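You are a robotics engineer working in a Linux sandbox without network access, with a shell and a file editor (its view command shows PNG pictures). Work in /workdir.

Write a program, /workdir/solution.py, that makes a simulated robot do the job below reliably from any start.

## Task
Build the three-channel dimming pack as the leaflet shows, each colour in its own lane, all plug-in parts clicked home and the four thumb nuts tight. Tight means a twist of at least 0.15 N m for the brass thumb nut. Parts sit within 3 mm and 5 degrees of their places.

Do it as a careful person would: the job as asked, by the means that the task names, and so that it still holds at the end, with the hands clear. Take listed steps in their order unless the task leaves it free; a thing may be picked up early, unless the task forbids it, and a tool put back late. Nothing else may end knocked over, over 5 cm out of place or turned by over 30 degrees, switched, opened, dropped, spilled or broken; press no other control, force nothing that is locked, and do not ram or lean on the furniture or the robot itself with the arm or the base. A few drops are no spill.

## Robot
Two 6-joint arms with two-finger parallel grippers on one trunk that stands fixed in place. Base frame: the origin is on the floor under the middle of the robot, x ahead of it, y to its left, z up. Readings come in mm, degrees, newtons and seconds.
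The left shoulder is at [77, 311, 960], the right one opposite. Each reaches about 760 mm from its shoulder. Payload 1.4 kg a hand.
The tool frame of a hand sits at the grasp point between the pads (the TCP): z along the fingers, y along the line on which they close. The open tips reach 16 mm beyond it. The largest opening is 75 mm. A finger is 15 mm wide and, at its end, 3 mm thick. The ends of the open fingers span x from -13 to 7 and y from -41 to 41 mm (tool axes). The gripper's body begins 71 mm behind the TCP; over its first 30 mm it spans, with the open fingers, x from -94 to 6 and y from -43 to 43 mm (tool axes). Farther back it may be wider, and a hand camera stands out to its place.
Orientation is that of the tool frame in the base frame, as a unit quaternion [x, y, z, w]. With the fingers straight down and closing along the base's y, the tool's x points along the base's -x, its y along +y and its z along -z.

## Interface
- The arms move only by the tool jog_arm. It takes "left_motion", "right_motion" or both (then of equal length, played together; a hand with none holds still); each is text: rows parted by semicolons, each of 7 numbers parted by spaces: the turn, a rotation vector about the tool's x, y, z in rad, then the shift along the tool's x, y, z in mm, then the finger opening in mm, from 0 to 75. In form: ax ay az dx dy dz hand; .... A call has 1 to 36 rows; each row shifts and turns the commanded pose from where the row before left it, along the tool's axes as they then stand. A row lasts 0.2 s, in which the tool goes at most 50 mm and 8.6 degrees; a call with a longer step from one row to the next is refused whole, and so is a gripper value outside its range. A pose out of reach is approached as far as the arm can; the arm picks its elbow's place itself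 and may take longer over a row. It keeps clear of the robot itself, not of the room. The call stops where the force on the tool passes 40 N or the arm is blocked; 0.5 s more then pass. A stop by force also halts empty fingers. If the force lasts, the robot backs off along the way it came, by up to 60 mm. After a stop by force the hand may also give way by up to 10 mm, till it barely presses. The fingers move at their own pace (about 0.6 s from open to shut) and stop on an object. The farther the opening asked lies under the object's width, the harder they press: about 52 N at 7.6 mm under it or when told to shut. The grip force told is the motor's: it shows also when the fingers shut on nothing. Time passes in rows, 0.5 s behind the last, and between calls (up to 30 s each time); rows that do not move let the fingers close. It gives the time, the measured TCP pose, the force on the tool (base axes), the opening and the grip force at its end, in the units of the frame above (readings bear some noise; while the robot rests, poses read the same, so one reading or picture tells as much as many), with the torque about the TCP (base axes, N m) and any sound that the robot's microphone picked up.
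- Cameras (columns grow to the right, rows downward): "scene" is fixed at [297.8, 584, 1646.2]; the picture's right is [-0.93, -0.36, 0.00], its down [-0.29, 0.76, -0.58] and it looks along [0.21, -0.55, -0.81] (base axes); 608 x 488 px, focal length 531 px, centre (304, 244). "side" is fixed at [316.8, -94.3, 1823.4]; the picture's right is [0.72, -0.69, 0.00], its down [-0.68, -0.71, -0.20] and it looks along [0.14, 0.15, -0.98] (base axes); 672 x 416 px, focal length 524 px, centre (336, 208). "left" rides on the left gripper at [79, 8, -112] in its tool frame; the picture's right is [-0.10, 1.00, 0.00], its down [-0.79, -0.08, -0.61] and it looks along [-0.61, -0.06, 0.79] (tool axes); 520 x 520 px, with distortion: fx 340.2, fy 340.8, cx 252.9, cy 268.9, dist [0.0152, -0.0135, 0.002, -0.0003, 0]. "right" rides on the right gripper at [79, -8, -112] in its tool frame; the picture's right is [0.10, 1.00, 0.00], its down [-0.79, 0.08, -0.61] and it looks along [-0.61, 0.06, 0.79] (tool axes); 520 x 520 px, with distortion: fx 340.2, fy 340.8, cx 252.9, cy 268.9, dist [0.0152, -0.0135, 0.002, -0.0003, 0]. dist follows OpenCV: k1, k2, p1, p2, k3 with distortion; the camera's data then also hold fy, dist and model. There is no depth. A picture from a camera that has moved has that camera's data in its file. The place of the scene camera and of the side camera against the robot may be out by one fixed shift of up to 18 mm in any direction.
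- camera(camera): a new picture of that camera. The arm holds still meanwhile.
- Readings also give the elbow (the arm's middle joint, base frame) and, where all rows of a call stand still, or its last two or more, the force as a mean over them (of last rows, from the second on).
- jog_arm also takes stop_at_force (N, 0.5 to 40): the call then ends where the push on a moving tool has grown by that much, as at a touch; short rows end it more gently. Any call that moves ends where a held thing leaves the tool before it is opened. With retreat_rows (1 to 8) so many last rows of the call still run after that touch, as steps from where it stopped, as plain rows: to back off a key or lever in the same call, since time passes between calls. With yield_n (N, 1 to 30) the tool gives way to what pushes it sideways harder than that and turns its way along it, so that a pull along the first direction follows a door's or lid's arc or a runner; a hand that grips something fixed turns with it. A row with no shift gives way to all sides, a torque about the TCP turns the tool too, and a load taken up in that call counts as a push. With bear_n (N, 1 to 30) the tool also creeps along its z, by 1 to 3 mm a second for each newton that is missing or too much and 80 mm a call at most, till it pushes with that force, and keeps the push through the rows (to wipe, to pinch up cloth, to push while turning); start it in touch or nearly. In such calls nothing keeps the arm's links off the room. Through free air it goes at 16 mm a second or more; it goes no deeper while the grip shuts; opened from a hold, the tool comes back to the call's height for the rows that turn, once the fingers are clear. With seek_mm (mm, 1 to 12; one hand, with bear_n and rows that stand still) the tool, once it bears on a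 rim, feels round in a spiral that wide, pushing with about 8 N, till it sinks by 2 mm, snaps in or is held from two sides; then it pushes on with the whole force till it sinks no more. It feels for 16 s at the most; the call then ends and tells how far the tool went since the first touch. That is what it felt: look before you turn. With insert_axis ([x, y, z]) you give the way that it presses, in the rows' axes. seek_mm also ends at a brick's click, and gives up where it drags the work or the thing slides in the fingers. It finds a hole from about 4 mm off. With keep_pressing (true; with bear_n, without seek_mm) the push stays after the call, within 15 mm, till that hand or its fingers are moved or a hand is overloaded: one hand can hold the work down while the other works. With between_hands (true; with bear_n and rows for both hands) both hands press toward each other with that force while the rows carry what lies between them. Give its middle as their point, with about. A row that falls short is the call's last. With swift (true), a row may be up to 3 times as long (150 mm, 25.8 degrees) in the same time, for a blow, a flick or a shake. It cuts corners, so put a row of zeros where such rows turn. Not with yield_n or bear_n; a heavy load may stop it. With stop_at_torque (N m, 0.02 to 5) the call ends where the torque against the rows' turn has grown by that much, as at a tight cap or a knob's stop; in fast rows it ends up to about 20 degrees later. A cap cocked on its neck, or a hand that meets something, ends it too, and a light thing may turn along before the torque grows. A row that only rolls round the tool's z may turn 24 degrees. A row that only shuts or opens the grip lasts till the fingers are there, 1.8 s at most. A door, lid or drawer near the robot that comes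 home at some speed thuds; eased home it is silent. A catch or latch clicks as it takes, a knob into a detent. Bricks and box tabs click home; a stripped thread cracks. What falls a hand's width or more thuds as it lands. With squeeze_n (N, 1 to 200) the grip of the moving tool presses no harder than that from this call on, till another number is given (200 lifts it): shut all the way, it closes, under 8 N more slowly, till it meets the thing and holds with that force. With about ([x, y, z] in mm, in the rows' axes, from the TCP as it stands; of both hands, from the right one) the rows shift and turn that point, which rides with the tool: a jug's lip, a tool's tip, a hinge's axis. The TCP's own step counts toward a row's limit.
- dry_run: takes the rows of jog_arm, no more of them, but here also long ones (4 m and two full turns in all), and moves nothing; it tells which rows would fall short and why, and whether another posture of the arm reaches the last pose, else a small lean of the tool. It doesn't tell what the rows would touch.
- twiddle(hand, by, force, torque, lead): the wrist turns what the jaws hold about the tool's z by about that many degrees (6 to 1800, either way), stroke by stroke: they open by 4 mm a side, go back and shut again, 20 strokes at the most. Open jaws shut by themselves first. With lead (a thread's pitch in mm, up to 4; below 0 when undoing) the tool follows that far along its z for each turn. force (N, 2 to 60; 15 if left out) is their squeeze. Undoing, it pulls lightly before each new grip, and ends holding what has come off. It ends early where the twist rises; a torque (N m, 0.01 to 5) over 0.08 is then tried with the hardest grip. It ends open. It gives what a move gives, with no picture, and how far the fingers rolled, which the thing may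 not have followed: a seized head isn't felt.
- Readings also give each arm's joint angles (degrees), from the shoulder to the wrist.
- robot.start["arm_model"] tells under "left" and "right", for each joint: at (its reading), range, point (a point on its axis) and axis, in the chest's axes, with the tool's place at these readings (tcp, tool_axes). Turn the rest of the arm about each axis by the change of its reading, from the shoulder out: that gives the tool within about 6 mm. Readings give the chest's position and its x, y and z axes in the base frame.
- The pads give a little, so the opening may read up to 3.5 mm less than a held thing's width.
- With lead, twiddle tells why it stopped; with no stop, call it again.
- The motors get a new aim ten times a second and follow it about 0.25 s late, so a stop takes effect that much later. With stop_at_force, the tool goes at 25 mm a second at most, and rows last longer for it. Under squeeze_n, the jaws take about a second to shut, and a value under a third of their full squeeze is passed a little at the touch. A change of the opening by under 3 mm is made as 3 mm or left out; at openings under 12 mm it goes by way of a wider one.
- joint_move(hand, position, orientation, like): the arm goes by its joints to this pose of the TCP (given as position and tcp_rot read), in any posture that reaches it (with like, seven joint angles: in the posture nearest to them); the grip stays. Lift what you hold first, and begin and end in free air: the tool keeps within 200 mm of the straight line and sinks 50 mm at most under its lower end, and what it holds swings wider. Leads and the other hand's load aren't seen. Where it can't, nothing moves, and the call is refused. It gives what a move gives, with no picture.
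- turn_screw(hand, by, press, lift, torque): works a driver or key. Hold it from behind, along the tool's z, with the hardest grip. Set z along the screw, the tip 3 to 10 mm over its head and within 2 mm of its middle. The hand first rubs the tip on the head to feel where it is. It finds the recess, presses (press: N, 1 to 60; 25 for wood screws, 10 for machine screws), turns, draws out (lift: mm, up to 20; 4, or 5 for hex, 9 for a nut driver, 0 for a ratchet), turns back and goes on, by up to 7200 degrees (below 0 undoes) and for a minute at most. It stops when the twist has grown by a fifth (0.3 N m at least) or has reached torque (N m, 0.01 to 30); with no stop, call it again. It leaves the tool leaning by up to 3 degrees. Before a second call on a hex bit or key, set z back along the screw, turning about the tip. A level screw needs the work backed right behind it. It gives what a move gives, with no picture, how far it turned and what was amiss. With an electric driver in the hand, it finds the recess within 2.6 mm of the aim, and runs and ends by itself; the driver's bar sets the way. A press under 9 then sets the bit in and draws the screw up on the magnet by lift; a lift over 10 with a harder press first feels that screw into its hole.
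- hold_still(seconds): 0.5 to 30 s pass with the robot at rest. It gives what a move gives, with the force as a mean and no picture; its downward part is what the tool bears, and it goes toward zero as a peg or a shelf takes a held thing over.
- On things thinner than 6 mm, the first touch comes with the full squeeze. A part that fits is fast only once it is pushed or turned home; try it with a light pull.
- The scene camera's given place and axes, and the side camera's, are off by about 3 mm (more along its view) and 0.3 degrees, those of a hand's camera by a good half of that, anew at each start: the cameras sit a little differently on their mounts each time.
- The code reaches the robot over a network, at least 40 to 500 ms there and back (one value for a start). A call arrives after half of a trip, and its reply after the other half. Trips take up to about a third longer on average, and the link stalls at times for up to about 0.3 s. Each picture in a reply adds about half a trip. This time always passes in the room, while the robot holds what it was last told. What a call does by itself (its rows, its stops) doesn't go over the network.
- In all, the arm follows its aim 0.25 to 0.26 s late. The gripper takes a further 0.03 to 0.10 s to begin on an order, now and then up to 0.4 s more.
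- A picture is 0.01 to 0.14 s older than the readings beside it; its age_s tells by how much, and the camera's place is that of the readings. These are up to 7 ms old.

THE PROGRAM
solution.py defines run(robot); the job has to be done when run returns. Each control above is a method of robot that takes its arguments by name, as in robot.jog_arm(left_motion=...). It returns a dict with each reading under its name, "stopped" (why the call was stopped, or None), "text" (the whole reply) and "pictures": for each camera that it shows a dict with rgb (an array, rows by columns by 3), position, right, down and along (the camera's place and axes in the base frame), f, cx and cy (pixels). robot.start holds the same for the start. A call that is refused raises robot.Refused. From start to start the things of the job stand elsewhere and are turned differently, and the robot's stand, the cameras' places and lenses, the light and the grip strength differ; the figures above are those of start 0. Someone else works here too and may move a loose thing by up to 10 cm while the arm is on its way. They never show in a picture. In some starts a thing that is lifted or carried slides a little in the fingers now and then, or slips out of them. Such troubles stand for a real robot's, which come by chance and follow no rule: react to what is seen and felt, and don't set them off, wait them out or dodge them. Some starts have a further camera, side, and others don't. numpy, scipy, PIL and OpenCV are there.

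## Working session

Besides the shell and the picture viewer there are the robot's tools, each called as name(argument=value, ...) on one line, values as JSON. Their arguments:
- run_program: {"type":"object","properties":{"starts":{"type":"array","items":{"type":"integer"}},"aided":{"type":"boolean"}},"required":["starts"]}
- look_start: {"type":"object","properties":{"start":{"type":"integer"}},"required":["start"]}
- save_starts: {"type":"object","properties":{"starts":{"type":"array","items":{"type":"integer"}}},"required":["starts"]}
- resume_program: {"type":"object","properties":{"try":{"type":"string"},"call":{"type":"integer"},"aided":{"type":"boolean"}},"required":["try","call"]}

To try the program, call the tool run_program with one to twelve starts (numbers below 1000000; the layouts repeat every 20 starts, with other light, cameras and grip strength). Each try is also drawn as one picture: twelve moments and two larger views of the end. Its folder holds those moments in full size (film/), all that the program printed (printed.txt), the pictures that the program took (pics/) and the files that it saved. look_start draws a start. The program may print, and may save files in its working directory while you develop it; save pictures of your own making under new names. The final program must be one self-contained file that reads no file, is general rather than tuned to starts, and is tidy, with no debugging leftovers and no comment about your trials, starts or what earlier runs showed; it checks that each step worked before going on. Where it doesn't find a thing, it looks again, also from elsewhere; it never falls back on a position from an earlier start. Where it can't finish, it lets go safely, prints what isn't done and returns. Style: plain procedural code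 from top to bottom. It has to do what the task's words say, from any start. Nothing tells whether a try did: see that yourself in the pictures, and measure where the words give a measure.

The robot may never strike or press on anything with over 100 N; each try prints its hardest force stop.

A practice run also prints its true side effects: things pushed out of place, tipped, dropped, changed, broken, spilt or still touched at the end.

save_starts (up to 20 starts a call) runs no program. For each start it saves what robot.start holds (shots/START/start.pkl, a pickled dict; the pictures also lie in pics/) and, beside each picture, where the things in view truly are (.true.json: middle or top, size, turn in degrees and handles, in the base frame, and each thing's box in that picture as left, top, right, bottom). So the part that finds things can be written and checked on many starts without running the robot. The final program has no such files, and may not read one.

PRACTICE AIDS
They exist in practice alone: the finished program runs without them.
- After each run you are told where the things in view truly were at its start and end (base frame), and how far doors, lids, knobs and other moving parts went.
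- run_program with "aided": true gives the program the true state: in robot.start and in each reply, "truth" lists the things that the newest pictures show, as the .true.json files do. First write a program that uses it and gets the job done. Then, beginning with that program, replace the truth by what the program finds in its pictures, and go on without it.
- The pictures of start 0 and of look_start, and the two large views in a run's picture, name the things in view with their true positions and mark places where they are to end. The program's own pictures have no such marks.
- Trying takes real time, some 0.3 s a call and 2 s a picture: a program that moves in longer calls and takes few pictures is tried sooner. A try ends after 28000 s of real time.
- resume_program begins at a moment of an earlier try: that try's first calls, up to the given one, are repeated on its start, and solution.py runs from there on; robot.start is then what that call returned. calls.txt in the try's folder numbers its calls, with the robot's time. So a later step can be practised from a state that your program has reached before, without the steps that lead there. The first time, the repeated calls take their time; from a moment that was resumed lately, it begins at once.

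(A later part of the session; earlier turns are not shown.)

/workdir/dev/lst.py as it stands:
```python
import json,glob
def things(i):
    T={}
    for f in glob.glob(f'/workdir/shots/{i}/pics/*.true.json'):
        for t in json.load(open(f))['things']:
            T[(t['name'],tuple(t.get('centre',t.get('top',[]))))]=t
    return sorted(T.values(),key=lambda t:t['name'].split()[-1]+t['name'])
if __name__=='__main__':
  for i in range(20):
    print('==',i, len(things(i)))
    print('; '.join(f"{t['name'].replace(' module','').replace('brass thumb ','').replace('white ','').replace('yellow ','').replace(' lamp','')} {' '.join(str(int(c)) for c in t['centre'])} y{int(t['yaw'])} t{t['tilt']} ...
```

```bash
cd /workdir; cat src/65_find* src/68_stock*
```

```text
# ---------------------------------------------------------------------------------------------------- recognising parts

HIDDEN = 9
OUTWARD = circle(1, 0, count=16)[:, :2]
LIES = np.array([about(2, yaw * DEG) @ Rotation.align_vectors([UP], [unit(np.array(up, float))])[0].as_matrix()
                 for up in itertools.product((0, 1), (0, 1), (1, 0, -1)) if any(up) for yaw in range(0, 360, 30)])


def colour_labels(view):
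    """For each pixel 1 + the index of its colour, 0 for mat and wood, or HIDDEN where the hand is."""
    if 'labels' not in view:
        red, green, blue = np.moveaxis(view['image'] / np.float32(state[view['hand']]['grey']) + .025, -1, 0)
        warm, cool = np.log(red / green), np.log(blue / green)
        masks = dict(white=(cool > -.38) & (np.abs(warm - .11) < .14) & ((cool - warm < -.2) & (green > .3) | (green > 1.35)),
                     yellow=(cool < np.maximum(-.3 - 1.25 * warm, -.85)) & (warm > -.15), blue=cool > .2,
                     red=warm > .25 - .8 * np.minimum(cool, 0), green=(warm < -.2) & (cool < .08))
        view['labels'] = np.zeros(warm.shape, np.uint8)
        for colour, mask in masks.items():
            mask = cv2.medianBlur(np.uint8(mask), 3)
            for way, size in ((cv2.MORPH_OPEN, 5 if colour == 'white' else 3), (cv2.MORPH_CLOSE, 3)):
                mask = cv2.morphologyEx(mask, way, np.ones((size, size)))
            view['labels'][mask > 0] = 1 + COLOURS.index(colour)
        paint_out(view, view['labels'], [(gripper_shape(round(view['gap']))['solids'], view['tool'])], 3)
    return view['labels']


def paint_out(view, labels, things, margin):
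    """Marks the (solids, pose) things, and so many pixels round them, as hidden."""
    for solids, pose in things:
        for points in solids:
            points = carry(pose, points)
            if ((points - view['camera'][:3, 3]) @ view['camera'][:3, 2]).min() > 5:
                outline = cv2.convexHull(np.clip(project(view, points), -3000, 3000).round().astype(np.int32))
                cv2.fillConvexPoly(labels, outline, HIDDEN)
                cv2.polylines(labels, [outline], True, HIDDEN, 2 * margin + 1)
    return labels


def labels_at(view, labels, points):
    pixels = project(view, points).round().astype(int)
    inside = ((pixels > 1) & (pixels < np.array(labels.shape[::-1]) - 2)).all(-1)
    return np.where(inside, labels[pixels[..., 1] * inside, pixels[..., 0] * inside], HIDDEN)


def outline_map(view, colour, others):
    """Signed distance to the outline of a colour's patches, its slopes, and where something else may hide that outline."""
    labels = paint_out(view, colour_labels(view).copy(), others, 0)
    own = np.uint8(labels == 1 + COLOURS.index(colour))
    hidden = cv2.dilate(np.uint8((labels > 0) & (own == 0)), np.ones((5, 5)))
    hidden[[0, 1, -2, -1]] = hidden[:, [0, 1, -2, -1]] = 1
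    for outline in cv2.findContours(own, cv2.RETR_CCOMP, cv2.CHAIN_APPROX_SIMPLE)[0]:
        if cv2.contourArea(outline) < 500:
            cv2.fillPoly(own, [outline], 1)
    outside, inside = (np.minimum(cv2.distanceTransform(mask, cv2.DIST_L2, 5), 99) for mask in (1 - own, own))
    distance = cv2.GaussianBlur(outside - inside + own - .5, (0, 0), 1)
    return np.dstack([distance, *np.gradient(distance)[::-1], np.float32(hidden)])


def fit_outlines(views, maps, body, poses, prior):
    """Slides many poses of a convex body onto the outlines. Gives poses, each view's shifts and misfits, best first."""
    start, shifts = poses, np.zeros((len(poses), len(views), 3))
    firmness = np.diag(np.r_[np.zeros(6), np.full(3 * len(views), VIEW_SHIFT ** -2 if len(views) > 1 else 1e4)])
    firmness[:6, :6] = np.linalg.inv(prior)
    for stage, blur in enumerate((16, 12, 9, 7, 5, 4, 3, 3, 2.5, 2, 2, 1.5, 1.5, 1.5)):
        moves, errors, seen = [], [], []
        for k, (view, outlines) in enumerate(zip(views, maps)):
            corners = carry(poses, body)
            tips = (project(view, corners) @ OUTWARD.T).argmax(1)
            tips = np.take_along_axis(corners, tips[..., None], 1)
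            points = np.concatenate([(tips * share + np.roll(tips, 1, 1) * (1 - share)) for share in (.2, .5, .8)], 1)
            local = carry(inverse(view['camera']), points + shifts[:, k, None])
            found = sample(outlines, project(view, points + shifts[:, k, None]))
            pull = np.concatenate([found[..., 1:3], -(found[..., 1:3] * local[..., :2]).sum(-1, keepdims=True) / local[..., 2:]], -1)
            pull = pull * view['focal'][0] / local[..., 2:] @ view['camera'][:3, :3].T
            moves.append(np.concatenate([pull, np.cross(points - poses[:, None, :3, 3], pull),
                                         np.kron(np.arange(len(views)) == k, pull)], -1))
            errors.append(found[..., 0])
            seen.append((found[..., 3] < .5) * np.tile(np.linalg.norm(tips - np.roll(tips, 1, 1), axis=-1) + 2, 3))
            seen[-1] /= np.tile(np.linalg.norm(tips - np.roll(tips, 1, 1), axis=-1) + 2, 3).sum(1, keepdims=True)
        moves, errors, seen = (np.concatenate(column, 1) for column in (moves, errors, seen))
        nearness = 1 / (1 + (errors / blur) ** 2)
        misfit = .5 + (seen * (.5 - nearness)).sum(1) / len(views) + .004 * (shifts ** 2).sum(-1).mean(1)
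        weighted = np.swapaxes(moves * (40 * seen * nearness ** 2 / blur ** 2)[..., None], 1, 2)
        home = np.hstack([step_between(poses, start), -shifts.reshape(len(poses), -1)])
        damping = np.diag(np.r_[np.zeros(3), np.full(3, 1e4 if stage < 2 else 4), np.zeros(3 * len(views))])
        steps = np.linalg.solve(weighted @ moves + firmness + damping, (home @ firmness)[..., None] - weighted @ errors[..., None])[..., 0]
        order = np.argsort(misfit)[:None if stage < 5 else 50]
        poses, shifts, start = nudged(poses, steps[:, :6])[order], (shifts + steps[:, 6:].reshape(shifts.shape))[order], start[order]
    return poses, shifts, misfit[order]


def shifted(views, shifts):
    return [dict(view, camera=frame(-shift) @ view['camera'], tool=frame(-shift) @ view['tool']) for view, shift in zip(views, shifts)]


def mark_evidence(views, name, pose, blockers):
    """From -1 to 1: whether the kind's marks show where the pose puts them. 0 where no view faces them."""
    votes, weights = [0.], [.15]
    for view, mark in itertools.product(views, KINDS[name]['marks']):
        spot = carry(pose, [mark])
        facing = unit(view['camera'][:3, 3] - spot[0]) @ pose[:3, 2] * np.sign(mark[2])
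        if facing > .2 and in_sight(view, spot, blockers)[0]:
            face = [0, 0, np.clip(mark[2], -12 if name == 'dimmer' else -99, 12 if name == 'dimmer' else 99)]
            around = face + circle(1, 0, count=12) * np.where(KINDS[name]['round'], 5.5, KINDS[name]['size'] / 2 - 2.5)
            plain = np.median(np.log(sample(view['image'], project(view, carry(pose, around))) + 8), 0)
            near = np.log(sample(view['image'], project(view, carry(pose, mark + circle(.8, 0, count=6)))) + 8)
            votes.append(np.clip((np.abs(near - plain).max() - .42) / .2, -1, 1))
            weights.append(min(facing, .5) ** 2 * 4)
    return float(np.dot(votes, weights) / sum(weights))


def ground_under(point):
    """Height of the mat or the table under a point."""
    local = carry(inverse(state['station']), [point])[0, :2]
    on_mat = ((local > MAT[:, :2].min(0)) & (local < MAT[:, :2].max(0))).all()
    return BOARD_Z - (MAT_DROP if on_mat else TABLE_DROP)


def levelled(name, pose, within=7 * DEG):
    """The pose with a face, or a round body's side, made level; None if it leans more than that."""
    up = pose[2, :3]
    if KINDS[name]['round'] and abs(up[2]) < .7:
        target = unit(up * [1, 1, 0])
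    else:
        target = np.sign(up) * (np.arange(3) == np.abs(up).argmax())
    axis = np.cross(target, up)
    return pose @ frame(turn=rotation(unit(axis) * math.asin(np.linalg.norm(axis)))) if up @ target > math.cos(within) else None


def same_lie(name, first, second):
    alike = np.abs((first[:3, :3] * second[:3, :3]).sum(0)) > .94
    return first[:3, 2] @ second[:3, 2] > .94 and (KINDS[name]['round'] or alike.all()) and np.linalg.norm(first[:3, 3] - second[:3, 3]) < 6


def blockers_of(part=None):
    return [(CASE, state['case'])] + [(other['shape'], other['pose']) for other in state['parts'] if other is not part]


def identify(views, colour, point, names):
    """The likeliest part of that colour near the point, as a dict with its kind, pose and score."""
    views = sorted((view for view in views if labels_at(view, colour_labels(view), point) != HIDDEN),
                   key=lambda view: np.linalg.norm(view['camera'][:3, 3] - point))[:6]
    if len(views) < 2:
        return None
    others = [(shape, pose) for shape, pose in blockers_of() if np.linalg.norm(pose[:3, 3] - point) < np.abs(shape['corners']).max() + 80]
    maps = [outline_map(view, colour, [(shape['solids'], pose) for shape, pose in others]) for view in views]
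    options = []
    for name in names:
        kept = []
        for pose, shifts, misfit in zip(*fit_outlines(views, maps, KINDS[name]['body'], frame(point, LIES), spread(10, 40))):
            if len(kept) < 8 and not any(same_lie(name, pose, other) for *_, other in kept):
                kept.append((misfit, name, shifts, pose))
        options += kept
    options.sort(key=lambda option: option[0])
    found = []
    for misfit, name, shifts, pose in [option for option in options if option[0] < options[0][0] + .15][:8]:
        shape, level = KINDS[name]['shape'], levelled(name, pose, 12 * DEG)
        for start, lean in [(pose, 4)] + ([] if level is None else [(level, .3)]):
            fit = fit_edges(shifted(views, shifts), shape, start, spread(1, (lean, lean, 3)), others, (3, 2.5), 6)
            sunk = ground_under(fit['pose'][:3, 3]) - carry(fit['pose'], shape['corners'])[:, 2].min()
            marks = mark_evidence(shifted(views, shifts + fit['shifts']), name, fit['pose'], others)
            resting = lean < 1 and abs(sunk) < 4
            found.append(dict(kind=name, colour=colour, shape=shape, pose=fit['pose'], marks=marks, resting=resting,
                              misfit=misfit, match=fit['match'],
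                              score=fit['match'] - misfit + .15 * marks + .06 * resting - .02 * max(sunk - 4, 0)))
    found.sort(key=lambda part: -part['score'])
    rivals = [part['score'] for part in found if part['kind'] != found[0]['kind'] or part['pose'][:3, 2] @ found[0]['pose'][:3, 2] < .8]
    return dict(found[0], lead=found[0]['score'] - max(rivals, default=-1))


def strange_spots(views):
    """Places, with their colours, where the views agree on something that is not known yet. Clearest first."""
    xs, ys, zs = np.arange(-244, 230, 4.), np.arange(-500, 500, 4.), np.array([5, 16, 25, 34]) - TABLE_DROP
    points = np.stack(np.meshgrid(xs, ys, zs, indexing='ij'), -1).reshape(-1, 3)
    open_floor = (points[:, 0] < 132) | (np.abs(points[:, 1] + 10) > 255) & (points[:, 1] < 430)
    points = carry(state['station'], points)
    votes = np.zeros((HIDDEN + 1, len(points)), np.float32)
    known = [([block(136, 236, -MAT_DROP, RIM)], state['case'])] + obstacles()[2:]
    for view in views:
        votes[labels_at(view, paint_out(view, colour_labels(view).copy(), known, 4), points), np.arange(len(points))] += 1
    spots = []
    for index, colour in enumerate(COLOURS):
        share = open_floor * votes[index + 1] / (votes[:HIDDEN].sum(0) + .7)
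        share = cv2.GaussianBlur(share.reshape(len(xs), len(ys), len(zs)), (0, 0), .8).ravel()
        places, share = points[share > .42], share[share > .42]
        while len(places):
            middle = places[share.argmax()]
            for _ in range(4):
                near = np.linalg.norm(places - middle, axis=1) < (13 if colour == 'yellow' else 20)
                middle = np.average(places[near], 0, (share[near] - .4) ** 2)
            spots.append((share.max() + near.sum() / 500, colour, middle))
            rest = (np.linalg.norm((places - middle)[:, :2], axis=1) > (17 if colour == 'yellow' else 25)) & (share < share.max())
            places, share = places[rest], share[rest]
    return [spot[1:] for spot in sorted(spots, key=lambda spot: -spot[0])]


# ---------------------------------------------------------------------------------------------------- keeping stock

QUANTITIES = dict(outlet=3, fuse=3, dimmer=1, nut=4, lens=1, knob=1)


def parts_of(name, colour=None):
    return [part for part in state['parts'] if part['kind'] == name and colour in (None, part['colour'])]


def forget(part):
    state['parts'] = [other for other in state['parts'] if other is not part]


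def missing(colour):
    """The kinds of which a part of this colour has not been found."""
    return [name for name in KINDS if colour in KINDS[name]['colours'] and len(parts_of(name, colour)) < QUANTITIES[name]]


def nearer_hand(point):
    return min(HANDS, key=lambda hand: np.linalg.norm(SHOULDER[hand] - point))


def close_views(hand, point, angles=((-55, 40), (0, 10), (55, 40)), distance=195):
    take_turn(hand)
    views = [look_at(hand, point, bearing(hand, point) + turn * DEG, slant * DEG, distance, 75.) for turn, slant in angles]
    return [view for view in views if view]


def examine(colour, point, names, hand=None):
    """Identifies a part from close by, with more views of its top where it could lie either way."""
    hand = hand or nearer_hand(point)
    views = close_views(hand, point)
    part = identify(views, colour, point, names)
    for turn in (0, 180, 90, 270):
        if not part or part['score'] < -.15 or part['lead'] > .1 and part['score'] > .3:
            break
        top = part['pose'][:3, 2]
        view = look_at(hand, part['pose'][:3, 3], math.atan2(-top[1], -top[0]) + turn * DEG, 55 * DEG, 195, 75.)
        views += [view] if view else []
        part = identify(views, colour, part['pose'][:3, 3], names) or part
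    return dict(part, examined=True) if part and part['score'] > 0 else None


def take_stock(views):
    """Adds the parts that the views show and that are not known yet."""
    for closely in (False, True):
        for colour, point in strange_spots(views)[:40 if not closely else 12]:
            taken = any(np.linalg.norm(part['pose'][:3, 3] - point) < 13 for part in state['parts'])
            if missing(colour) and not taken:
                part = examine(colour, point, missing(colour)) if closely else identify(views, colour, point, missing(colour))
                if part and (closely or part['score'] > .25 and (part['lead'] > .1 or part['kind'] != 'dimmer')):
                    state['parts'].append(part)
        if not any(missing(colour) for colour in COLOURS):
            return


def find_plate(views):
    """Finds the plate by its red and blue rings."""
    rings = {'red': [], 'blue': []}
    for view, colour in itertools.product(views, rings):
        mask = np.uint8(colour_labels(view) == 1 + COLOURS.index(colour))
        for outline in cv2.findContours(mask, cv2.RETR_LIST, cv2.CHAIN_APPROX_NONE)[0]:
            points = on_level(view, outline[:, 0], BOARD_Z + 4)
            radii = np.linalg.norm(points - points.mean(0), axis=1)
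            if 14 < radii.mean() < 24 and radii.std() < 1.1:
                rings[colour].append((view, points.mean(0)))
    for (view, red), (other, blue) in itertools.product(*rings.values()):
        if view is other and abs(np.linalg.norm(red - blue) - 124) < 8:
            pose = frame((red + blue) / 2, about(2, math.atan2(blue[0] - red[0], red[1] - blue[1]))) @ frame([35, 0, 0])
            fit = fit_edges([view], PLATE, pose, spread(3, 1), (), (10, 4, 2.5), 30)
            if fit['match'] > .55:
                state['parts'].append(dict(kind='plate', colour='black', shape=PLATE, pose=fit['pose']))
                return


def survey(hand, spots):
    take_turn(hand)
    views = []
    for x, y, turn, slant in spots:
        point = carry(state['station'], [[x, y, -MAT_DROP]])[0]
        views.append(look_at(hand, point, bearing(hand, point) + turn * DEG, slant * DEG, 300, 75.))
    return [view for view in views if view]


def survey_all():
    """Looks over the whole mat with both hands."""
    near, far = ((-165, -45, 25), (-165, 45, 25), (-70, 0, 5)), ((50, -35, 30), (50, 35, 30))
    views = survey('right', [(x, y, turn, slant) for y in (-330, -170) for x, turn, slant in near + far[:1]])
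    views += survey('left', [(x, y, turn, slant) for y in (0, 170, 340) for x, turn, slant in near + far * (y > 0)])
    if not parts_of('plate'):
        find_plate(views)
    take_stock(views)
```

```bash
cd /workdir; cat src/70_grasp* src/75_handle*
```

```text
# ---------------------------------------------------------------------------------------------------- choosing grasps

PINCH = np.array([-1., 0., 8.])
PAD = np.array([[x, 0, z] for x in np.arange(-7.5, 6, 1.5) for z in np.arange(-9, 14, 1.5)])
HALF_TURN = frame(turn=about(2, np.array([0, math.pi])))
OPENING, APPROACH, NO = 9., 26., -1e3


def grasps_of(name):
    """Tool poses in a part's frame, with the widths gripped, a merit, and a family that tells axis and angle."""
    if ('grasps', name) not in state:
        size, is_round, found = KINDS[name]['size'], KINDS[name]['round'], []
        for axis in (1,) if is_round else (1, 0):
            half = np.array([3.5 if is_round else size[1 - axis] / 2, size[2] / 2])
            offsets = [(u, 0, v) for u in np.arange(-6, 7, 2) for v in np.arange(-4, 5) * max(half[1] / 4, 2)]
            angles = np.repeat(np.arange(-180, 180, 4), len(offsets))
            poses = frame(np.tile(offsets, (90, 1)), tool_turn(0., angles * DEG)) @ frame(-PINCH)
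            pads = carry(poses, PAD)[..., ::2]
            touch = (np.abs(pads) < half - .7).all(-1)
            share = touch.sum(1) * 1.5 ** 2 / min(170, 4 * (half - .7).prod())
            middle = (pads * touch[..., None]).sum(1) / np.maximum(touch.sum(1), 1)[:, None]
            merit = 2 * np.minimum(share, 1) - np.abs(middle) @ [.1, .03] - .4 * (size[axis] < 15)
            keep = share > .36
            found.append((frame(turn=about(2, (1 - axis) * math.pi / 2)) @ poses[keep], np.full(keep.sum(), size[axis]),
                          merit[keep], angles[keep] + 1000 * axis))
        state['grasps', name] = dict(zip(('poses', 'widths', 'merits', 'families'), map(np.concatenate, zip(*found))))
    return state['grasps', name]


def symmetries(name):
    return frame(turn=about(2, np.arange(0, 360, 12) * DEG)) if KINDS[name]['round'] else HALF_TURN


def room_at(poses, gaps, tops):
    """Clearance of the open hand at each pose, over a height map or else over level ground at height 0."""
    room = np.zeros(len(poses))
    for gap in np.unique(gaps):
        points = hand_points(gap)
        for chunk in np.array_split(np.flatnonzero(gaps == gap), 1 + len(poses) // 2000):
            room[chunk] = clearance(tops, poses[chunk], points) if tops is not None else (poses[chunk, 2, :3] @ points.T).min(1) + poses[chunk, 2, 3]
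    return room


def ease(hand, poses, gaps, tops, wanted=True):
    """How well the hand can take each pose: about 0 at best, NO where it can't. Without a hand, reach is not checked."""
    scores, gaps = np.full(poses.shape[:-2], NO), np.broadcast_to(gaps, poses.shape[:-2])
    able = (poses[..., 2, 2] < -.55) & (np.abs(poses[..., 2, 1]) < .8) & wanted
    slack = np.full(able.sum(), 99.)
    if hand:
        slack = np.minimum(joint_slack(hand, poses[able]), joint_slack(hand, raised(poses[able], APPROACH)))
    able[able], slack = slack > 2, slack[slack > 2]
    room = room_at(poses[able], gaps[able], tops)
    merit = -np.maximum(1 - slack / 12, 0) ** 2 - np.maximum(1 - room / 4, 0) - .8 * (1 + poses[able][:, 2, 2])
    scores[able] = np.where(room > 1.2, merit, NO)
    return scores


def best_of_families(scores, families, count):
    """Indices of the best feasible grasps, one of each family, spread over the families."""
    order = np.argsort(-scores)
    order = order[scores[order] > NO / 2]
    order = order[np.sort(np.unique(families[order], return_index=True)[1])]
    return order if len(order) <= count else order[np.sort(np.unique(families[order] // 16, return_index=True)[1])][:count]


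def grounded(name, turn):
    """The part with that turn, its lowest point at height 0."""
    pose = frame(turn=turn)
    return raised(pose, -carry(pose, KINDS[name]['shape']['corners'])[..., 2].min(-1))


def setting_down(name, rest):
    """For each grasp: how well it sets the part down in a resting pose, and the tool's pose for that.

    Where the hand can't lean far enough, the part is let go a little tipped and falls the rest of the way.
    """
    grasps = grasps_of(name)
    axes = (rest @ grasps['poses'])[:, :3, 1]
    tips = np.array([0, 3, -3, 6, -6, 9, -9, 12, -12, 15, -15])[:, None] * DEG
    turns = rotation((tips[..., None] * axes).reshape(-1, 3)).reshape(len(tips), -1, 3, 3) @ rest[:3, :3]
    tools = raised(grounded(name, turns), .6) @ grasps['poses']
    scores = ease(None, tools, grasps['widths'] + OPENING, None, np.abs(axes[:, 2]) < .1) - (tips / (11 * DEG)) ** 2
    return scores.max(0), np.take_along_axis(tools, scores.argmax(0)[None, :, None, None], 0)[0]


def free_places(part):
    """Frames on the mat, turned every way, with nothing close by."""
    spots = np.array([[x, y, -MAT_DROP] for x in np.arange(-170, 90, 26) for y in np.arange(-350, 350, 28)])
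    spots = frame(carry(state['station'], spots))
    spots = spots[clearance(height_map(obstacles([part]), 4), spots, np.vstack([circle(r, 1, count=16) for r in (0, 14, 28)])) > 0]
    return (spots[:, None] @ frame(turn=about(2, np.arange(0, 360, 20) * DEG))).reshape(-1, 4, 4)


def plan_staging(part, now, rest, wanted, tops):
    """The best way to set the part down, in a resting pose, where a wanted grasp can take it up again."""
    grasps, places = grasps_of(part['kind']), free_places(part)
    gaps = grasps['widths'] + OPENING
    setting, tools = setting_down(part['kind'], rest)
    takes, puts = np.full(len(places), NO), []
    for hand in HANDS:
        for turned in rest @ HALF_TURN:
            scores = wanted[hand] + grasps['merits'] + ease(None, turned @ grasps['poses'], gaps, None, wanted[hand] > NO / 2)
            for k in best_of_families(scores, grasps['families'], 5):
                takes = np.maximum(takes, scores[k] + ease(hand, places @ turned @ grasps['poses'][k], gaps[k], tops, takes < scores[k]))
    for hand in HANDS:
        scores = now[hand].max(0) + grasps['merits'] + setting
        for k in best_of_families(scores, grasps['families'], 6):
            total = scores[k] + takes + ease(hand, places @ tools[k], gaps[k], tops, takes > NO / 2)
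            total -= np.linalg.norm(places[:, :3, 3] - part['pose'][:3, 3], axis=1) / 1500
            puts.append((total.max(), hand, k, places[total.argmax()]))
    score, hand, k, place = max(puts, key=lambda put: put[0], default=(NO,) * 4)
    if score < NO / 2:
        return None
    turned = symmetries(part['kind'])[now[hand][:, k].argmax()]
    return dict(score=score, hand=hand, turned=turned, grasp=grasps['poses'][k], width=grasps['widths'][k],
                release=place @ tools[k] @ inverse(grasps['poses'][k]), rest=place @ rest)


def plan_move(part, seat):
    """How to bring a part to its seat, or a step nearer to it: a plan with a release pose is such a step."""
    name, grasps = part['kind'], grasps_of(part['kind'])
    turns, tops = symmetries(name)[:, None], height_map(obstacles([part]))
    now = {hand: ease(hand, part['pose'] @ turns @ grasps['poses'], grasps['widths'] + OPENING, tops) for hand in HANDS}
    there = {hand: ease(hand, seat @ turns @ grasps['poses'], grasps['widths'] + 5, tops) for hand in HANDS}
    totals = {hand: now[hand].max(0) + there[hand].max(0) + grasps['merits'] for hand in HANDS}
    hand = max(HANDS, key=lambda hand: totals[hand].max())
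    k = totals[hand].argmax()
    direct = dict(score=totals[hand][k], hand=hand, turned=turns[now[hand][:, k].argmax(), 0], grasp=grasps['poses'][k],
                  width=grasps['widths'][k], seat=seat @ turns[there[hand][:, k].argmax(), 0])
    if direct['score'] > -1.5:
        return direct
    upright = grounded(name, np.eye(3))
    plan = plan_staging(part, now, upright, {hand: there[hand].max(0) for hand in HANDS}, tops)
    if direct['score'] > NO / 2 and not (plan and plan['score'] > 1 and not part.get('staged')):
        return direct
    if plan:
        return plan
    uprighting = dict.fromkeys(HANDS, setting_down(name, upright)[0])
    plans = [plan_staging(part, now, grounded(name, about(axis, side * math.pi / 2)), uprighting, tops)
             for axis in ((1,) if KINDS[name]['round'] else (0, 1)) for side in (-1, 1)]
    return max(filter(None, plans), key=lambda plan: plan['score'], default=None)


# ---------------------------------------------------------------------------------------------------- handling parts

RUN_UP = 18.


def turned_spread(turn, covariance):
    """A covariance given in a frame's axes, in outer axes."""
    both = np.kron(np.eye(2), turn)
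    return both @ covariance @ both.T


def refit(view, part, pose, prior):
    """The pose at which one view shows a part, or None if it does not show there."""
    others = [(shape, place) for shape, place in blockers_of(part)
              if np.linalg.norm(place[:3, 3] - pose[:3, 3]) < np.abs(shape['corners']).max() + 80]
    in_front = [(shape['solids'], place) for shape, place in others] if 'grip' not in part else []
    outlines = outline_map(view, part['colour'], in_front)
    guesses, _, misfits = fit_outlines([view], [outlines], KINDS[part['kind']]['body'], pose[None], prior)
    fits = [fit_edges([view], part['shape'], pose, prior, others, (10, 4, 2.5), 24),
            fit_edges([view], part['shape'], pose, prior, others, (4, 2.5), 1, guesses[0])]
    fit = max(fits, key=lambda fit: fit['match'])
    inside = carry(fit['pose'], .6 * KINDS[part['kind']]['body'])
    labels = labels_at(view, colour_labels(view), inside)
    coloured = (labels == 1 + COLOURS.index(part['colour'])).sum() / max((labels != HIDDEN).sum(), 1)
    #D log('    refit',part['kind'],'misfit %.2f match %.2f %.2f n %d col %.2f'%(misfits[0],fits[0]['match'],fits[1]['match'],fit['count'],coloured),step_between(pose,fit['pose'])/U6)
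    return fit['pose'] if fit['match'] > (.35 if coloured > .5 else .55) else None


def check_grip(view):
    """Measures how the held part sits in the fingers."""
    part = state[view['hand']]['held']
    prior = turned_spread(view['tool'][:3, :3], spread((2, 1, 2), (.15, 5, .15)))
    pose = refit(view, part, view['tool'] @ part['grip'], prior)
    if pose is None:
        raise Trouble(f'the {part["kind"]} has slipped')
    part['grip'] = inverse(view['tool']) @ pose


def creep(hand, goal, within=.6, pace=.3):
    """Goes straight to a goal close by, and settles there."""
    if np.linalg.norm(tool_pose(hand)[:3, 3] - goal[:3, 3]) > 4:
        follow(hand, straight(hand, tool_pose(hand), goal), pace)
    left = settle(hand, goal, within, 4)
    #D log('    creep',step_between(tool_pose(hand),goal)/U6)
    return left


def pick(part, plan):
    """Takes a part up from where it lies."""
    hand, hold = plan['hand'], plan['turned'] @ plan['grasp']
    take_turn(hand)
    travel(hand, raised(part['pose'] @ hold, APPROACH), plan['width'] + OPENING)
    lean = .5 if part['resting'] else 2
    pose = refit(look(hand), part, part['pose'], spread((3, 3, 1.5), (lean, lean, 3)))
    if pose is None:
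        raise Trouble(f'the {part["kind"]} is no longer there')
    part['pose'] = pose
    creep(hand, raised(pose @ hold, APPROACH), 1.5)
    creep(hand, pose @ hold, .8)
    gap = set_gap(hand, 0)
    #D log('    shut',gap,'for',plan['width'],reading(hand,'grasp_force'))
    if not -4.5 < gap - plan['width'] < 2.5:
        raise Trouble(f'the fingers missed the {part["kind"]}')
    forget(part)
    part['grip'] = inverse(plan['grasp'])
    state[hand]['held'] = part
    follow(hand, straight(hand, tool_pose(hand), raised(pose @ hold, APPROACH)), .3)
    check_grip(look(hand))


def let_go(hand, pose, opening):
    """Opens the fingers, notes where the part stays, and draws the hand up."""
    part = state[hand].pop('held')
    del part['grip']
    part['pose'] = pose
    set_gap(hand, reading(hand, 'finger_gap') + opening)
    follow(hand, straight(hand, tool_pose(hand), raised(tool_pose(hand), APPROACH)), .3)
    state['parts'].append(part)


def set_down(plan):
    """Puts the held part on the mat, to be taken again in another way."""
    hand = plan['hand']
    part = state[hand]['held']
    travel(hand, raised(plan['release'] @ inverse(part['grip']), 14))
    check_grip(look(hand))
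    creep(hand, raised(plan['release'] @ inverse(part['grip']), -1.2), 1.5)
    part.update(examined=False, staged=True, resting=True)
    let_go(hand, plan['rest'], OPENING + 3)


def deflection(hand, force, point, torque=(0, 0, 0)):
    """How far past their place the joints must be aimed to exert a force at a point, and a torque in N mm."""
    return arm_jacobian(hand, read_joints(hand), point).T @ np.r_[force, torque] / STIFFNESS * 1.07


def move_case(pose):
    """Notes that the case, with all that is fitted to it, stands elsewhere."""
    pose = case_pose([*pose[:2, 3], rotation_vector(pose[:3, :3])[2]])
    for part in state['parts']:
        if part.get('fitted'):
            part['pose'] = pose @ inverse(state['case']) @ part['pose']
    state['case'] = pose


def see_case(view):
    """The pose at which a view shows the case."""
    held = state[view['hand']].get('held')
    blockers = blockers_of()[1:] + ([(held['shape'], view['tool'] @ held['grip'])] if held else [])
    for shift, reaches, tries in ((2.5, (10, 5, 3), 20), (8, (30, 8, 3), 150)):
        fit = fit_edges([view], CASE, state['case'], spread((shift, shift, 2.5), (.4, .4, shift / 3)), blockers, reaches, tries)
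        #D log('    case match %.2f n %d'%(fit['match'],fit['count']),step_between(state['case'],fit['pose'])/U6)
        if fit['count'] > 60 and fit['match'] > .52:
            move_case(fit['pose'])
            return fit['pose']
    raise Trouble('the case could not be made out')


def come_down(hand, goal, bias, depth=0.):
    """Descends evenly on the goal, aimed off by a bias, and on past it by a depth."""
    joints = straight(hand, raised(nudged(goal, bias), RUN_UP), raised(nudged(goal, bias), -depth))
    top = readings_for(hand, raised(nudged(goal, bias), RUN_UP))
    lag = state[hand]['droop'] + FRICTION * np.clip((joints[-1] - top) / (.8 * DEG), -1, 1)
    rows = [paced(hand, [state[hand]['aim'], top + state[hand]['droop']], .4), paced(hand, np.vstack([top, joints]) + lag, .13)]
    if not play(hand, np.vstack(rows)):
        raise Trouble(f'the {hand} arm was stopped: {state["reply"]["stopped"]}')


def line_up(hand, seat, height):
    """Rehearses the descent on a seat, by views that show both part and seat.

    Gives the seat as these views place it, and the bias with which the tool has to be aimed.
    """
    part, seen, bias = state[hand]['held'], state['case'] @ seat, np.zeros(6)
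    travel(hand, raised(seen, height + RUN_UP) @ inverse(part['grip']))
    for count in range(1, 6):
        goal = raised(seen, height + 3 * (count == 1)) @ inverse(part['grip'])
        come_down(hand, goal, bias)
        miss = step_between(tool_pose(hand), goal)
        bias += miss * (.9, .55, .45, .45, .45)[count - 1]
        view = look(hand)
        check_grip(view)
        seen = nudged(seen, step_between(seen, see_case(view) @ seat) / min(count, 2))
        #D log('    line_up miss',miss/U6,'off',step_between(raised(seen,height),view['tool']@part['grip'])/U6)
        if count > 1 and np.linalg.norm(miss[:2]) < 1.3:
            break
    return seen, bias
```

```bash
cd /workdir; cat dev/hooks.py dev/x3.py; ls runs/025_start13; tail -20 runs/025_start13/printed.txt; tail -8 runs/025_start13/calls.txt | cut -c1-300
```

```text
import pickle, os, sys, time, traceback
np.set_printoptions(precision=2,suppress=True,linewidth=220)
U6=np.array([1,1,1,DEG,DEG,DEG])
START=int(os.getcwd().split('start')[-1].split('_')[0]) if 'start' in os.getcwd() else 0
DBG=dict(n=0,tag='',calls=0)
class Counting:
    def __init__(s,robot): s.r=robot; s.start=robot.start; s.Refused=robot.Refused
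    def __getattr__(s,name):
        f=getattr(s.r,name)
        def g(*a,**k):
            DBG['calls']+=1; r=f(*a,**k)
            if name!='camera':
                t=r['text']; snd=[l for l in t.split('\n') if any(w in l.lower() for w in ('sound','heard','click','thud','crack','microphone'))]
                if snd or r['stopped']: log('  !!',name,r['stopped'],snd)
            return r
        return g
def look(camera):
    p=state['robot'].camera(camera=camera)['pictures'][camera]; v=make_view(p,camera if camera in HANDS else None); DBG['n']+=1; v['n']=DBG['n']
    q=dict(p); q['rgb']=cv2.imencode('.png',p['rgb'])[1]
    slim=lambda x:x and {k:w for k,w in x.items() if k!='shape'}
    extra=dict(parts=[slim(x) for x in state['parts']],held=slim(state[camera].get('held')),grey=state[camera].get('grey'),doubt=state.get('doubt'),numbers=state['numbers']) if v['hand'] else None
    pickle.dump(dict(p=q,hand=v['hand'],gap=v.get('gap'),joints=v.get('joints'),tag=DBG['tag'],extra=extra,terms=state[camera]['terms'] if v['hand'] else None,mount=state[camera]['mount'] if v['hand'] else None,case=state.get('case'),clock=state['reply']['clock']),open(f"v{DBG['n']:04d}.pkl",'wb'))
    return v
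def shape_of(part): return PLATE if part['kind']=='plate' else KINDS[part['kind']]['shape']
def checkpoint(name=''):
    S={k:v for k,v in state.items() if k!='robot' and not isinstance(k,tuple)}; S['reply']={k:v for k,v in state['reply'].items() if k!='pictures'}
    pickle.dump((S,dict(DBG)),open(f"ck{DBG['calls']}.pkl",'wb')); log('CK',DBG['calls'],name)
def resume(robot):
    """True if the try is a resumed one; the state is then loaded."""
    if robot.start.get('clock',1)==0: return False
    run,call=open('/workdir/tmp/resume.txt').read().split()
    S,D=pickle.load(open(f'/workdir/runs/{run}/ck{call}.pkl','rb')); state.clear(); state.update(S); DBG.update(D); state['robot']=robot
    for p in state['parts']+[state[h]['held'] for h in HANDS if state[h].get('held')]: p['shape']=shape_of(p)
    return True
_log=open('log.txt','a',buffering=1)
def log(*a): print(f"[{state['reply'].get('clock',0):.0f} c{DBG['calls']} v{DBG['n']}]",*a,file=_log)
def tiltyaw(T): return 't%.0f y%.0f'%(math.asin(np.clip(T[2,0],-1,1))/DEG*-1, math.atan2(-T[0,1],T[1,1])/DEG)
def brief(p): return f"{p['colour']} {p['kind']} {carry(inverse(state['case']),[p['pose'][:3,3]])[0].round(1)} tilt {math.acos(np.clip(p['pose'][2,2],-1,1))/DEG:.0f}"+''.join(f' {k} {p[k]:.2f}' for k in ('score','lead','marks') if k in p)
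_resume=resume
def resume(robot):
    ok=_resume(robot)
    if ok: state.setdefault('station',state['case'])
    return ok
def seat_of(name,y): return state['case']@frame([SOCKETS[name][0],y,KINDS[name]['size'][2]/2])
def insert_test(plan):
    hand=plan['hand']; arm=state[hand]; part=arm['held']; seat=inverse(state['case'])@plan['seat']
    seen,bias=line_up(hand,seat,10); checkpoint('hover')
    def see(t):
        v=look(hand); s=see_case(v)@seat
        check_grip(v); P=v['tool']@part['grip']
        log('SEEN',t,step_between(s,P)/U6,'F',reading(hand,'wrist_force')); return step_between(s,P)
    come_down(hand,raised(seen,10.)@inverse(part['grip']),bias,12.); e=see('down')
    base=arm['aim'].copy(); q=read_joints(hand); d=deflection(hand,[0,0,-1],seen[:3,3]); Jm=arm_jacobian(hand,q,seen[:3,3])
    def tw(t): return np.linalg.solve(Jm,np.array(t)*U6)
    if e[2]>5.5:
        ts=[[0,0,0,0,0,a] for a in (1,2,3,1.5,0,-1.5,-3,-1.5,0,2,0,-1,0)]
        play(hand,[base+1.5*d,base+3*d]+[base+3*d+tw(t) for t in ts]); e=see('yaw')
    base=read_joints(hand)+arm['droop']
    for F in (7,12,17,22,27,32,37):
        up=paced(hand,[arm['aim'],base+F*d],.6); dn=paced(hand,[base+F*d,base+2*d],.8)
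        ok=play(hand,np.vstack([up,up[-1:],dn])); log('rows',len(up),len(dn),state['reply']['text'].split('1.0]]')[-1]); see(f'{F}N')
        if not ok or heard('click'): break
    play(hand,paced(hand,[arm['aim'],read_joints(hand)+arm['droop']],.4))
    part['fitted']=True
    let_go(hand,state['case']@seat,7)
def run(robot):
    robot=Counting(robot)
    if not resume(robot):
        DBG['tag']='cal'; begin(robot); checkpoint('calibrated'); log(state['numbers'][42:])
        DBG['tag']='survey'; survey_all()
        for p in state['parts']: log(brief(p))
        checkpoint('surveyed')
    DBG['tag']='work'
    for name in ('outlet','fuse','dimmer'):
        for y,c in list(zip(LANES,LANE_COLOURS))[::-1][:1]:
            seat=seat_of(name,y)
            if any(p.get('fitted') and np.linalg.norm(p['pose'][:3,3]-seat[:3,3])<5 for p in state['parts']): continue
            part=[p for p in parts_of(name,c if name=='dimmer' else None) if not p.get('fitted')][-1]
            for step in range(4):
                if not part.get('examined'):
                    forget(part); new=examine(part['colour'],part['pose'][:3,3],[name]); part.update(new); state['parts'].append(part); log('examined',brief(part))
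                plan=plan_move(part,seat); log('plan',plan['hand'],plan['width'],'%.1f'%plan['score'],tiltyaw(part['pose']@plan['turned']@plan['grasp']),'->',tiltyaw(plan.get('seat',plan.get('release'))@plan['grasp']),'seat' in plan)
                pick(part,plan)
                if 'seat' in plan: insert_test(plan); checkpoint('inserted'); break
                set_down(plan); checkpoint('staged')
calls.txt
film
film.png
log.txt
pics
printed.txt
solution.py
v0001.pkl
v0002.pkl
v0003.pkl
v0004.pkl
v0005.pkl
v0006.pkl
v0007.pkl
v0008.pkl
v0009.pkl
v0010.pkl
v0011.pkl
v0012.pkl
v0013.pkl
v0014.pkl
v0015.pkl
v0016.pkl
v0017.pkl
  File "<frozen runpy>", line 88, in _run_code
  File "solution.py", line 1495, in run
    DBG['tag']='cal'; begin(robot); checkpoint('calibrated'); log(state['numbers'][42:])
                      ~~~~~^^^^^^^
  File "solution.py", line 840, in begin
    calibrate(hand)
    ~~~~~~~~~^^^^^^
  File "solution.py", line 816, in calibrate
    view = look_at(hand, middle, bearing(hand, middle) + turn * DEG, slant * DEG, distance)
  File "solution.py", line 701, in look_at
    travel(hand, pose, gap)
    ~~~~~~^^^^^^^^^^^^^^^^^
  File "solution.py", line 632, in travel
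    follow(hand, np.vstack([straight(hand, start, lift), across, straight(hand, drop, goal)]), pace, gap)
    ~~~~~~^^^^^^^^^^^^^^^^^^^^^^^^^^^^^^^^^^^^^^^^^^^^^^^^^^^^^^^^^^^^^^^^^^^^^^^^^^^^^^^^^^^^^^^^^^^^^^^
  File "solution.py", line 273, in follow
    raise Trouble(f'the {hand} arm fell short of its goal')
<run_path>.Trouble: the right arm fell short of its goal
32 45.3 s camera
33 47.7 s jog_arm
34 47.9 s camera
35 50.4 s jog_arm
36 50.5 s camera
37 53.7 s jog_arm
38 53.8 s camera
39 55.6 s jog_arm
```

View /workdir/runs/025_start13/film.png

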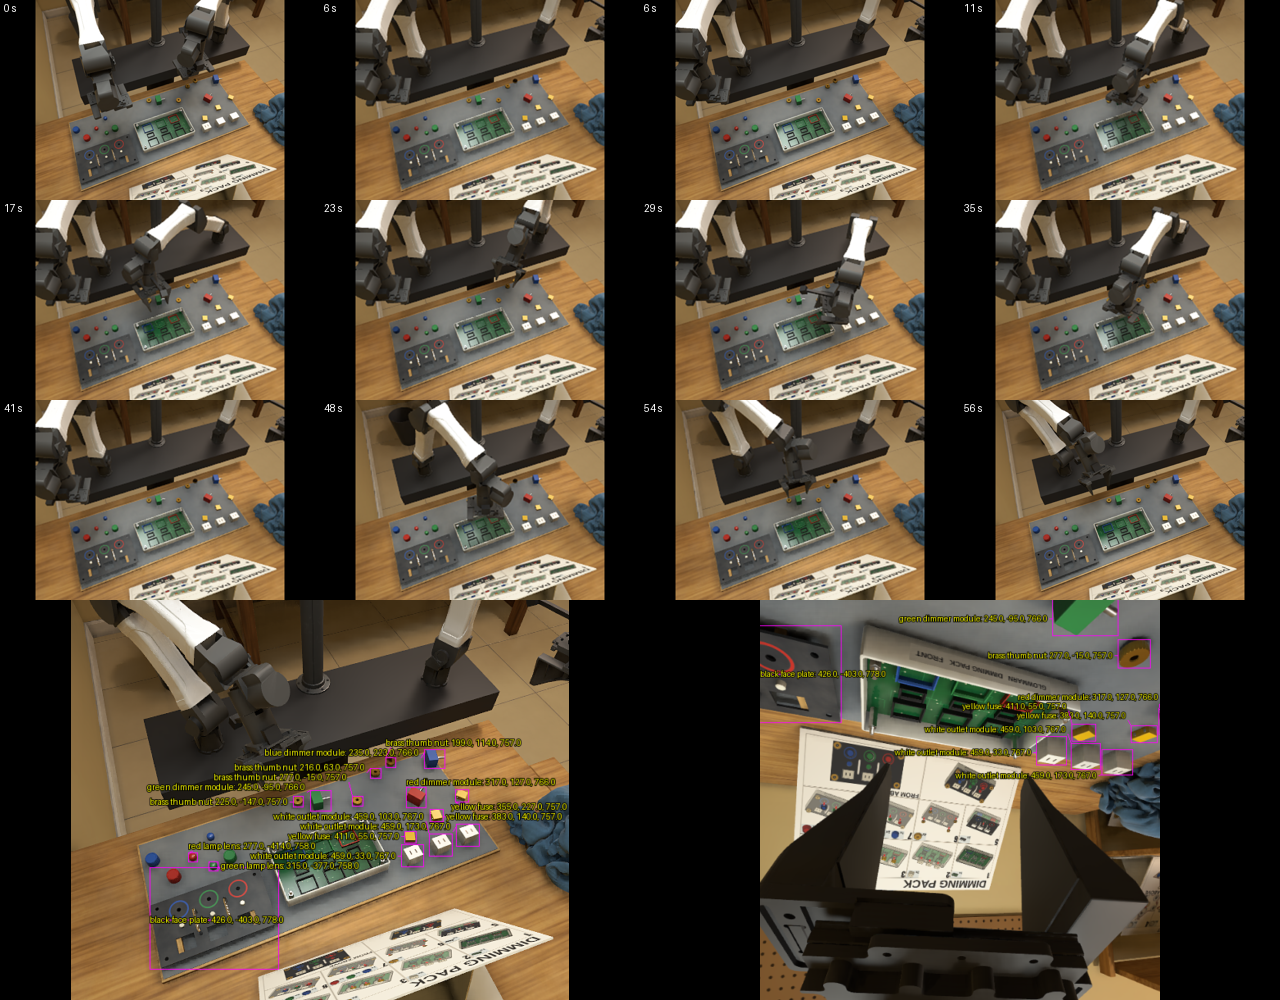

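```bash
cd /workdir; cat dev/env.py dev/show.py dev/build.py dev/sub.py; cat runs/025_start13/log.txt; ls runs/025_start13/film; ls start0/pics; ls pics | head
```

```text
import sys,glob,pickle,time,os
sys.path.insert(0,'/workdir/dev')
for _f in sorted(glob.glob('/workdir/src/[0-9]*.py')): exec(compile(open(_f).read(),_f,'exec'))
np.set_printoptions(precision=2,suppress=True,linewidth=200)
MOUNT = {'left': frame([79.05, 7.48, -112.22], rotation([-.49662, -.54671, 1.60173])),
         'right': frame([78.84, -7.73, -112.17], rotation([-.53429, -.48357, 1.4158]))}
def fresh():
    for h in HANDS: state[h]=dict(terms=USUAL_TERMS.copy(),droop=np.zeros(6),gap=75.,mount=MOUNT[h],sightings=[],grey=np.array([125.,122,115]))
    state.update(parts=[],numbers=np.r_[USUAL_TERMS,USUAL_TERMS,np.zeros(3)])
fresh()
exec(open('/workdir/dev/draw.py').read())
from lst import things
U6=np.array([1,1,1,DEG,DEG,DEG])
DATA={0:'010_start0',**{i:f'011_start{i}' for i in (1,2,5,6,8,9,14,16,19)}}
def load_state(run,name='state.pkl'):
    state.update(pickle.load(open(f'/workdir/runs/{run}/{name}','rb')))
def meta(run):
    f=f'/workdir/runs/{run}/meta.pkl'
    if not os.path.exists(f):
        M={}; sw={}
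        for g in sorted(glob.glob(f'/workdir/runs/{run}/v*.pkl')):
            d=pickle.load(open(g,'rb')); h=d['hand']; J=d.get('joints')
            if h and J is None:
                J=arm_joints(h,picture_pose(d['p'])@inverse(d['mount'])); J[0]=sw[h]=np.clip(sw.get(h,J[0]),J[0]-BACKLASH,J[0]+BACKLASH)
            M[int(g[-8:-4])]=(d['tag'],J)
        pickle.dump(M,open(f,'wb'))
    return pickle.load(open(f,'rb'))
def load_view(run,n,own=False):
    d=pickle.load(open(f'/workdir/runs/{run}/v{n:04d}.pkl','rb')); p=d['p']; p['rgb']=cv2.imdecode(p['rgb'],1); h=d['hand']
    v=make_view(p,None)
    if h:
        state[h]['mount']=d['mount']
        if own: state[h]['terms']=d['terms']; state['case']=d['case']
        v.update(hand=h,gap=d['gap'],joints=d['joints'] if 'joints' in d else meta(run)[n][1]); place_view(v)
    v.update(rgb=p['rgb'],tag=d['tag'],n=n,case=d['case'],extra=d.get('extra')); return v
def tags(run): return {n:m[0] for n,m in meta(run).items()}
def views(run,tag): return [load_view(run,n) for n,t in tags(run).items() if t==tag]
def set_grey(run):
    for h in HANDS:
        V=[v for v in views(run,'cal') if v['hand']==h]; P=carry(state['case'],np.c_[np.full(20,-95.),np.linspace(-110,110,20),np.full(20,-10.)])
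        state[h]['grey']=np.median(np.vstack([sample(v['image'],project(v,P[in_sight(v,P)])) for v in V if in_sight(v,P).any()]),0)
def recal(run):
    f=f'/workdir/runs/{run}/state3.pkl'
    if os.path.exists(f): state.update(pickle.load(open(f,'rb'))); return
    old=pickle.load(open(f'/workdir/runs/{run}/state2.pkl' if os.path.exists(f'/workdir/runs/{run}/state2.pkl') else f'/workdir/runs/{run}/state.pkl','rb')); fresh(); S={h:[] for h in HANDS}
    for h in HANDS: state[h]['terms']=np.r_[old[h]['terms'],0,0,0]
    for v in views(run,'cal'):
        if not v['hand']: continue
        r=fit_edges([v],CASE,old['case'],spread(4,1),(),(12,5,3),30)
        if r['match']>.55 and r['count']>300:
            c=np.linalg.inv(r['information']+np.linalg.inv(spread(30,10)))+play_spread(v,r['pose'][:3,3])
            S[v['hand']].append((v['joints'],inverse(v['camera'])@r['pose'],np.linalg.inv(np.linalg.cholesky(c))))
    for h in HANDS: state[h]['sightings']=S[h]
    state['numbers'][42:44]=old['case'][:2,3]
    for k in range(4): recalibrate()
    set_grey(run); pickle.dump({k:v for k,v in state.items() if k not in('robot','reply') and not isinstance(k,tuple)},open(f,'wb'))
def shape_of(part): return PLATE if part['kind']=='plate' else KINDS[part['kind']]['shape']
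def scene(run,n):
    """loads a view with the state of that moment"""
    if '_' not in str(run): run=os.path.basename(glob.glob(f'/workdir/runs/{int(run):03d}_*')[0])
    v=load_view(run,n,True); e=v['extra']; h=v['hand']
    state['parts']=[dict(p,shape=shape_of(p)) for p in e['parts']]; state[h]['held']=e['held'] and dict(e['held'],shape=shape_of(e['held']))
    if e['grey'] is not None: state[h]['grey']=e['grey']
    state['doubt']=e['doubt']; state['numbers']=e['numbers']
    return v
PAL=np.array([[0,0,0],[0,0,255],[0,255,0],[255,0,0],[0,255,255],[255,255,255],[0,0,0],[0,0,0],[0,0,0],[80,80,80]],np.uint8)
"""show.py run n[,n..] [scale] [o=overlay l=labels] [x0,y0,x1,y1] [cols]"""
from env import *
run=sys.argv[1]; ns=eval('['+sys.argv[2]+']'); sc=float(sys.argv[3]) if len(sys.argv)>3 else 1.5; mode=sys.argv[4] if len(sys.argv)>4 else ''
box=eval(sys.argv[5]) if len(sys.argv)>5 else (60,40,460,340)
ims=[]
for n in ns:
    v=scene(run,n); held=state[v['hand']]['held']
    items=[(p['shape'],p['pose']) for p in state['parts']]+([(held['shape'],v['tool']@held['grip'])] if held else [])+([(CASE,state['case'])] if 'c' in mode else [])
    ims.append(overlay(v,items if 'o' in mode else [],sc,box,text=f'{n}',gain=1.6 if 'g' in mode else 1))
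    if 'l' in mode: ims.append(cv2.resize(PAL[colour_labels(v)][box[1]:box[3],box[0]:box[2]],None,fx=sc,fy=sc,interpolation=0))
if os.path.exists('/workdir/tmp/a.png'): os.remove('/workdir/tmp/a.png')
grid(ims,int(sys.argv[6]) if len(sys.argv)>6 else min(len(ims),max(1,int(1500/((box[2]-box[0])*sc)))))
"""build.py [extra files]: with extra files, lines starting with '#D ' become live debugging code; without, they are dropped."""
import glob,sys,re
def source(): return ''.join(open(f).read() for f in sorted(glob.glob('/workdir/src/[0-9]*.py')))
if __name__=='__main__':
    s=source()
    s=re.sub(r'(?m)^(\s*?)#D ',r'\1',s) if sys.argv[1:] else re.sub(r'(?m)^ *#D .*\n','',s)
    for f in sys.argv[1:]: s+='\n\n'+open(f).read()
    open('/workdir/solution.py','w').write(s.rstrip('\n')+'\n'); print(s.count('\n'),'lines')
def sub(f,a,b):
    f=f if '/' in f else __import__('glob').glob(f'/workdir/src/{f}_*.py')[0]
    s=open(f).read(); assert s.count(a)==1,(f,a,s.count(a)); open(f,'w').write(s.replace(a,b))
00_0s.png
01_6s.png
02_6s.png
03_11s.png
04_17s.png
05_23s.png
06_29s.png
07_35s.png
08_41s.png
09_48s.png
10_54s.png
11_56s.png
000_left.json
000_left.png
000_right.json
000_right.png
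000_scene.json
000_scene.png
000_side.json
000_side.png
```

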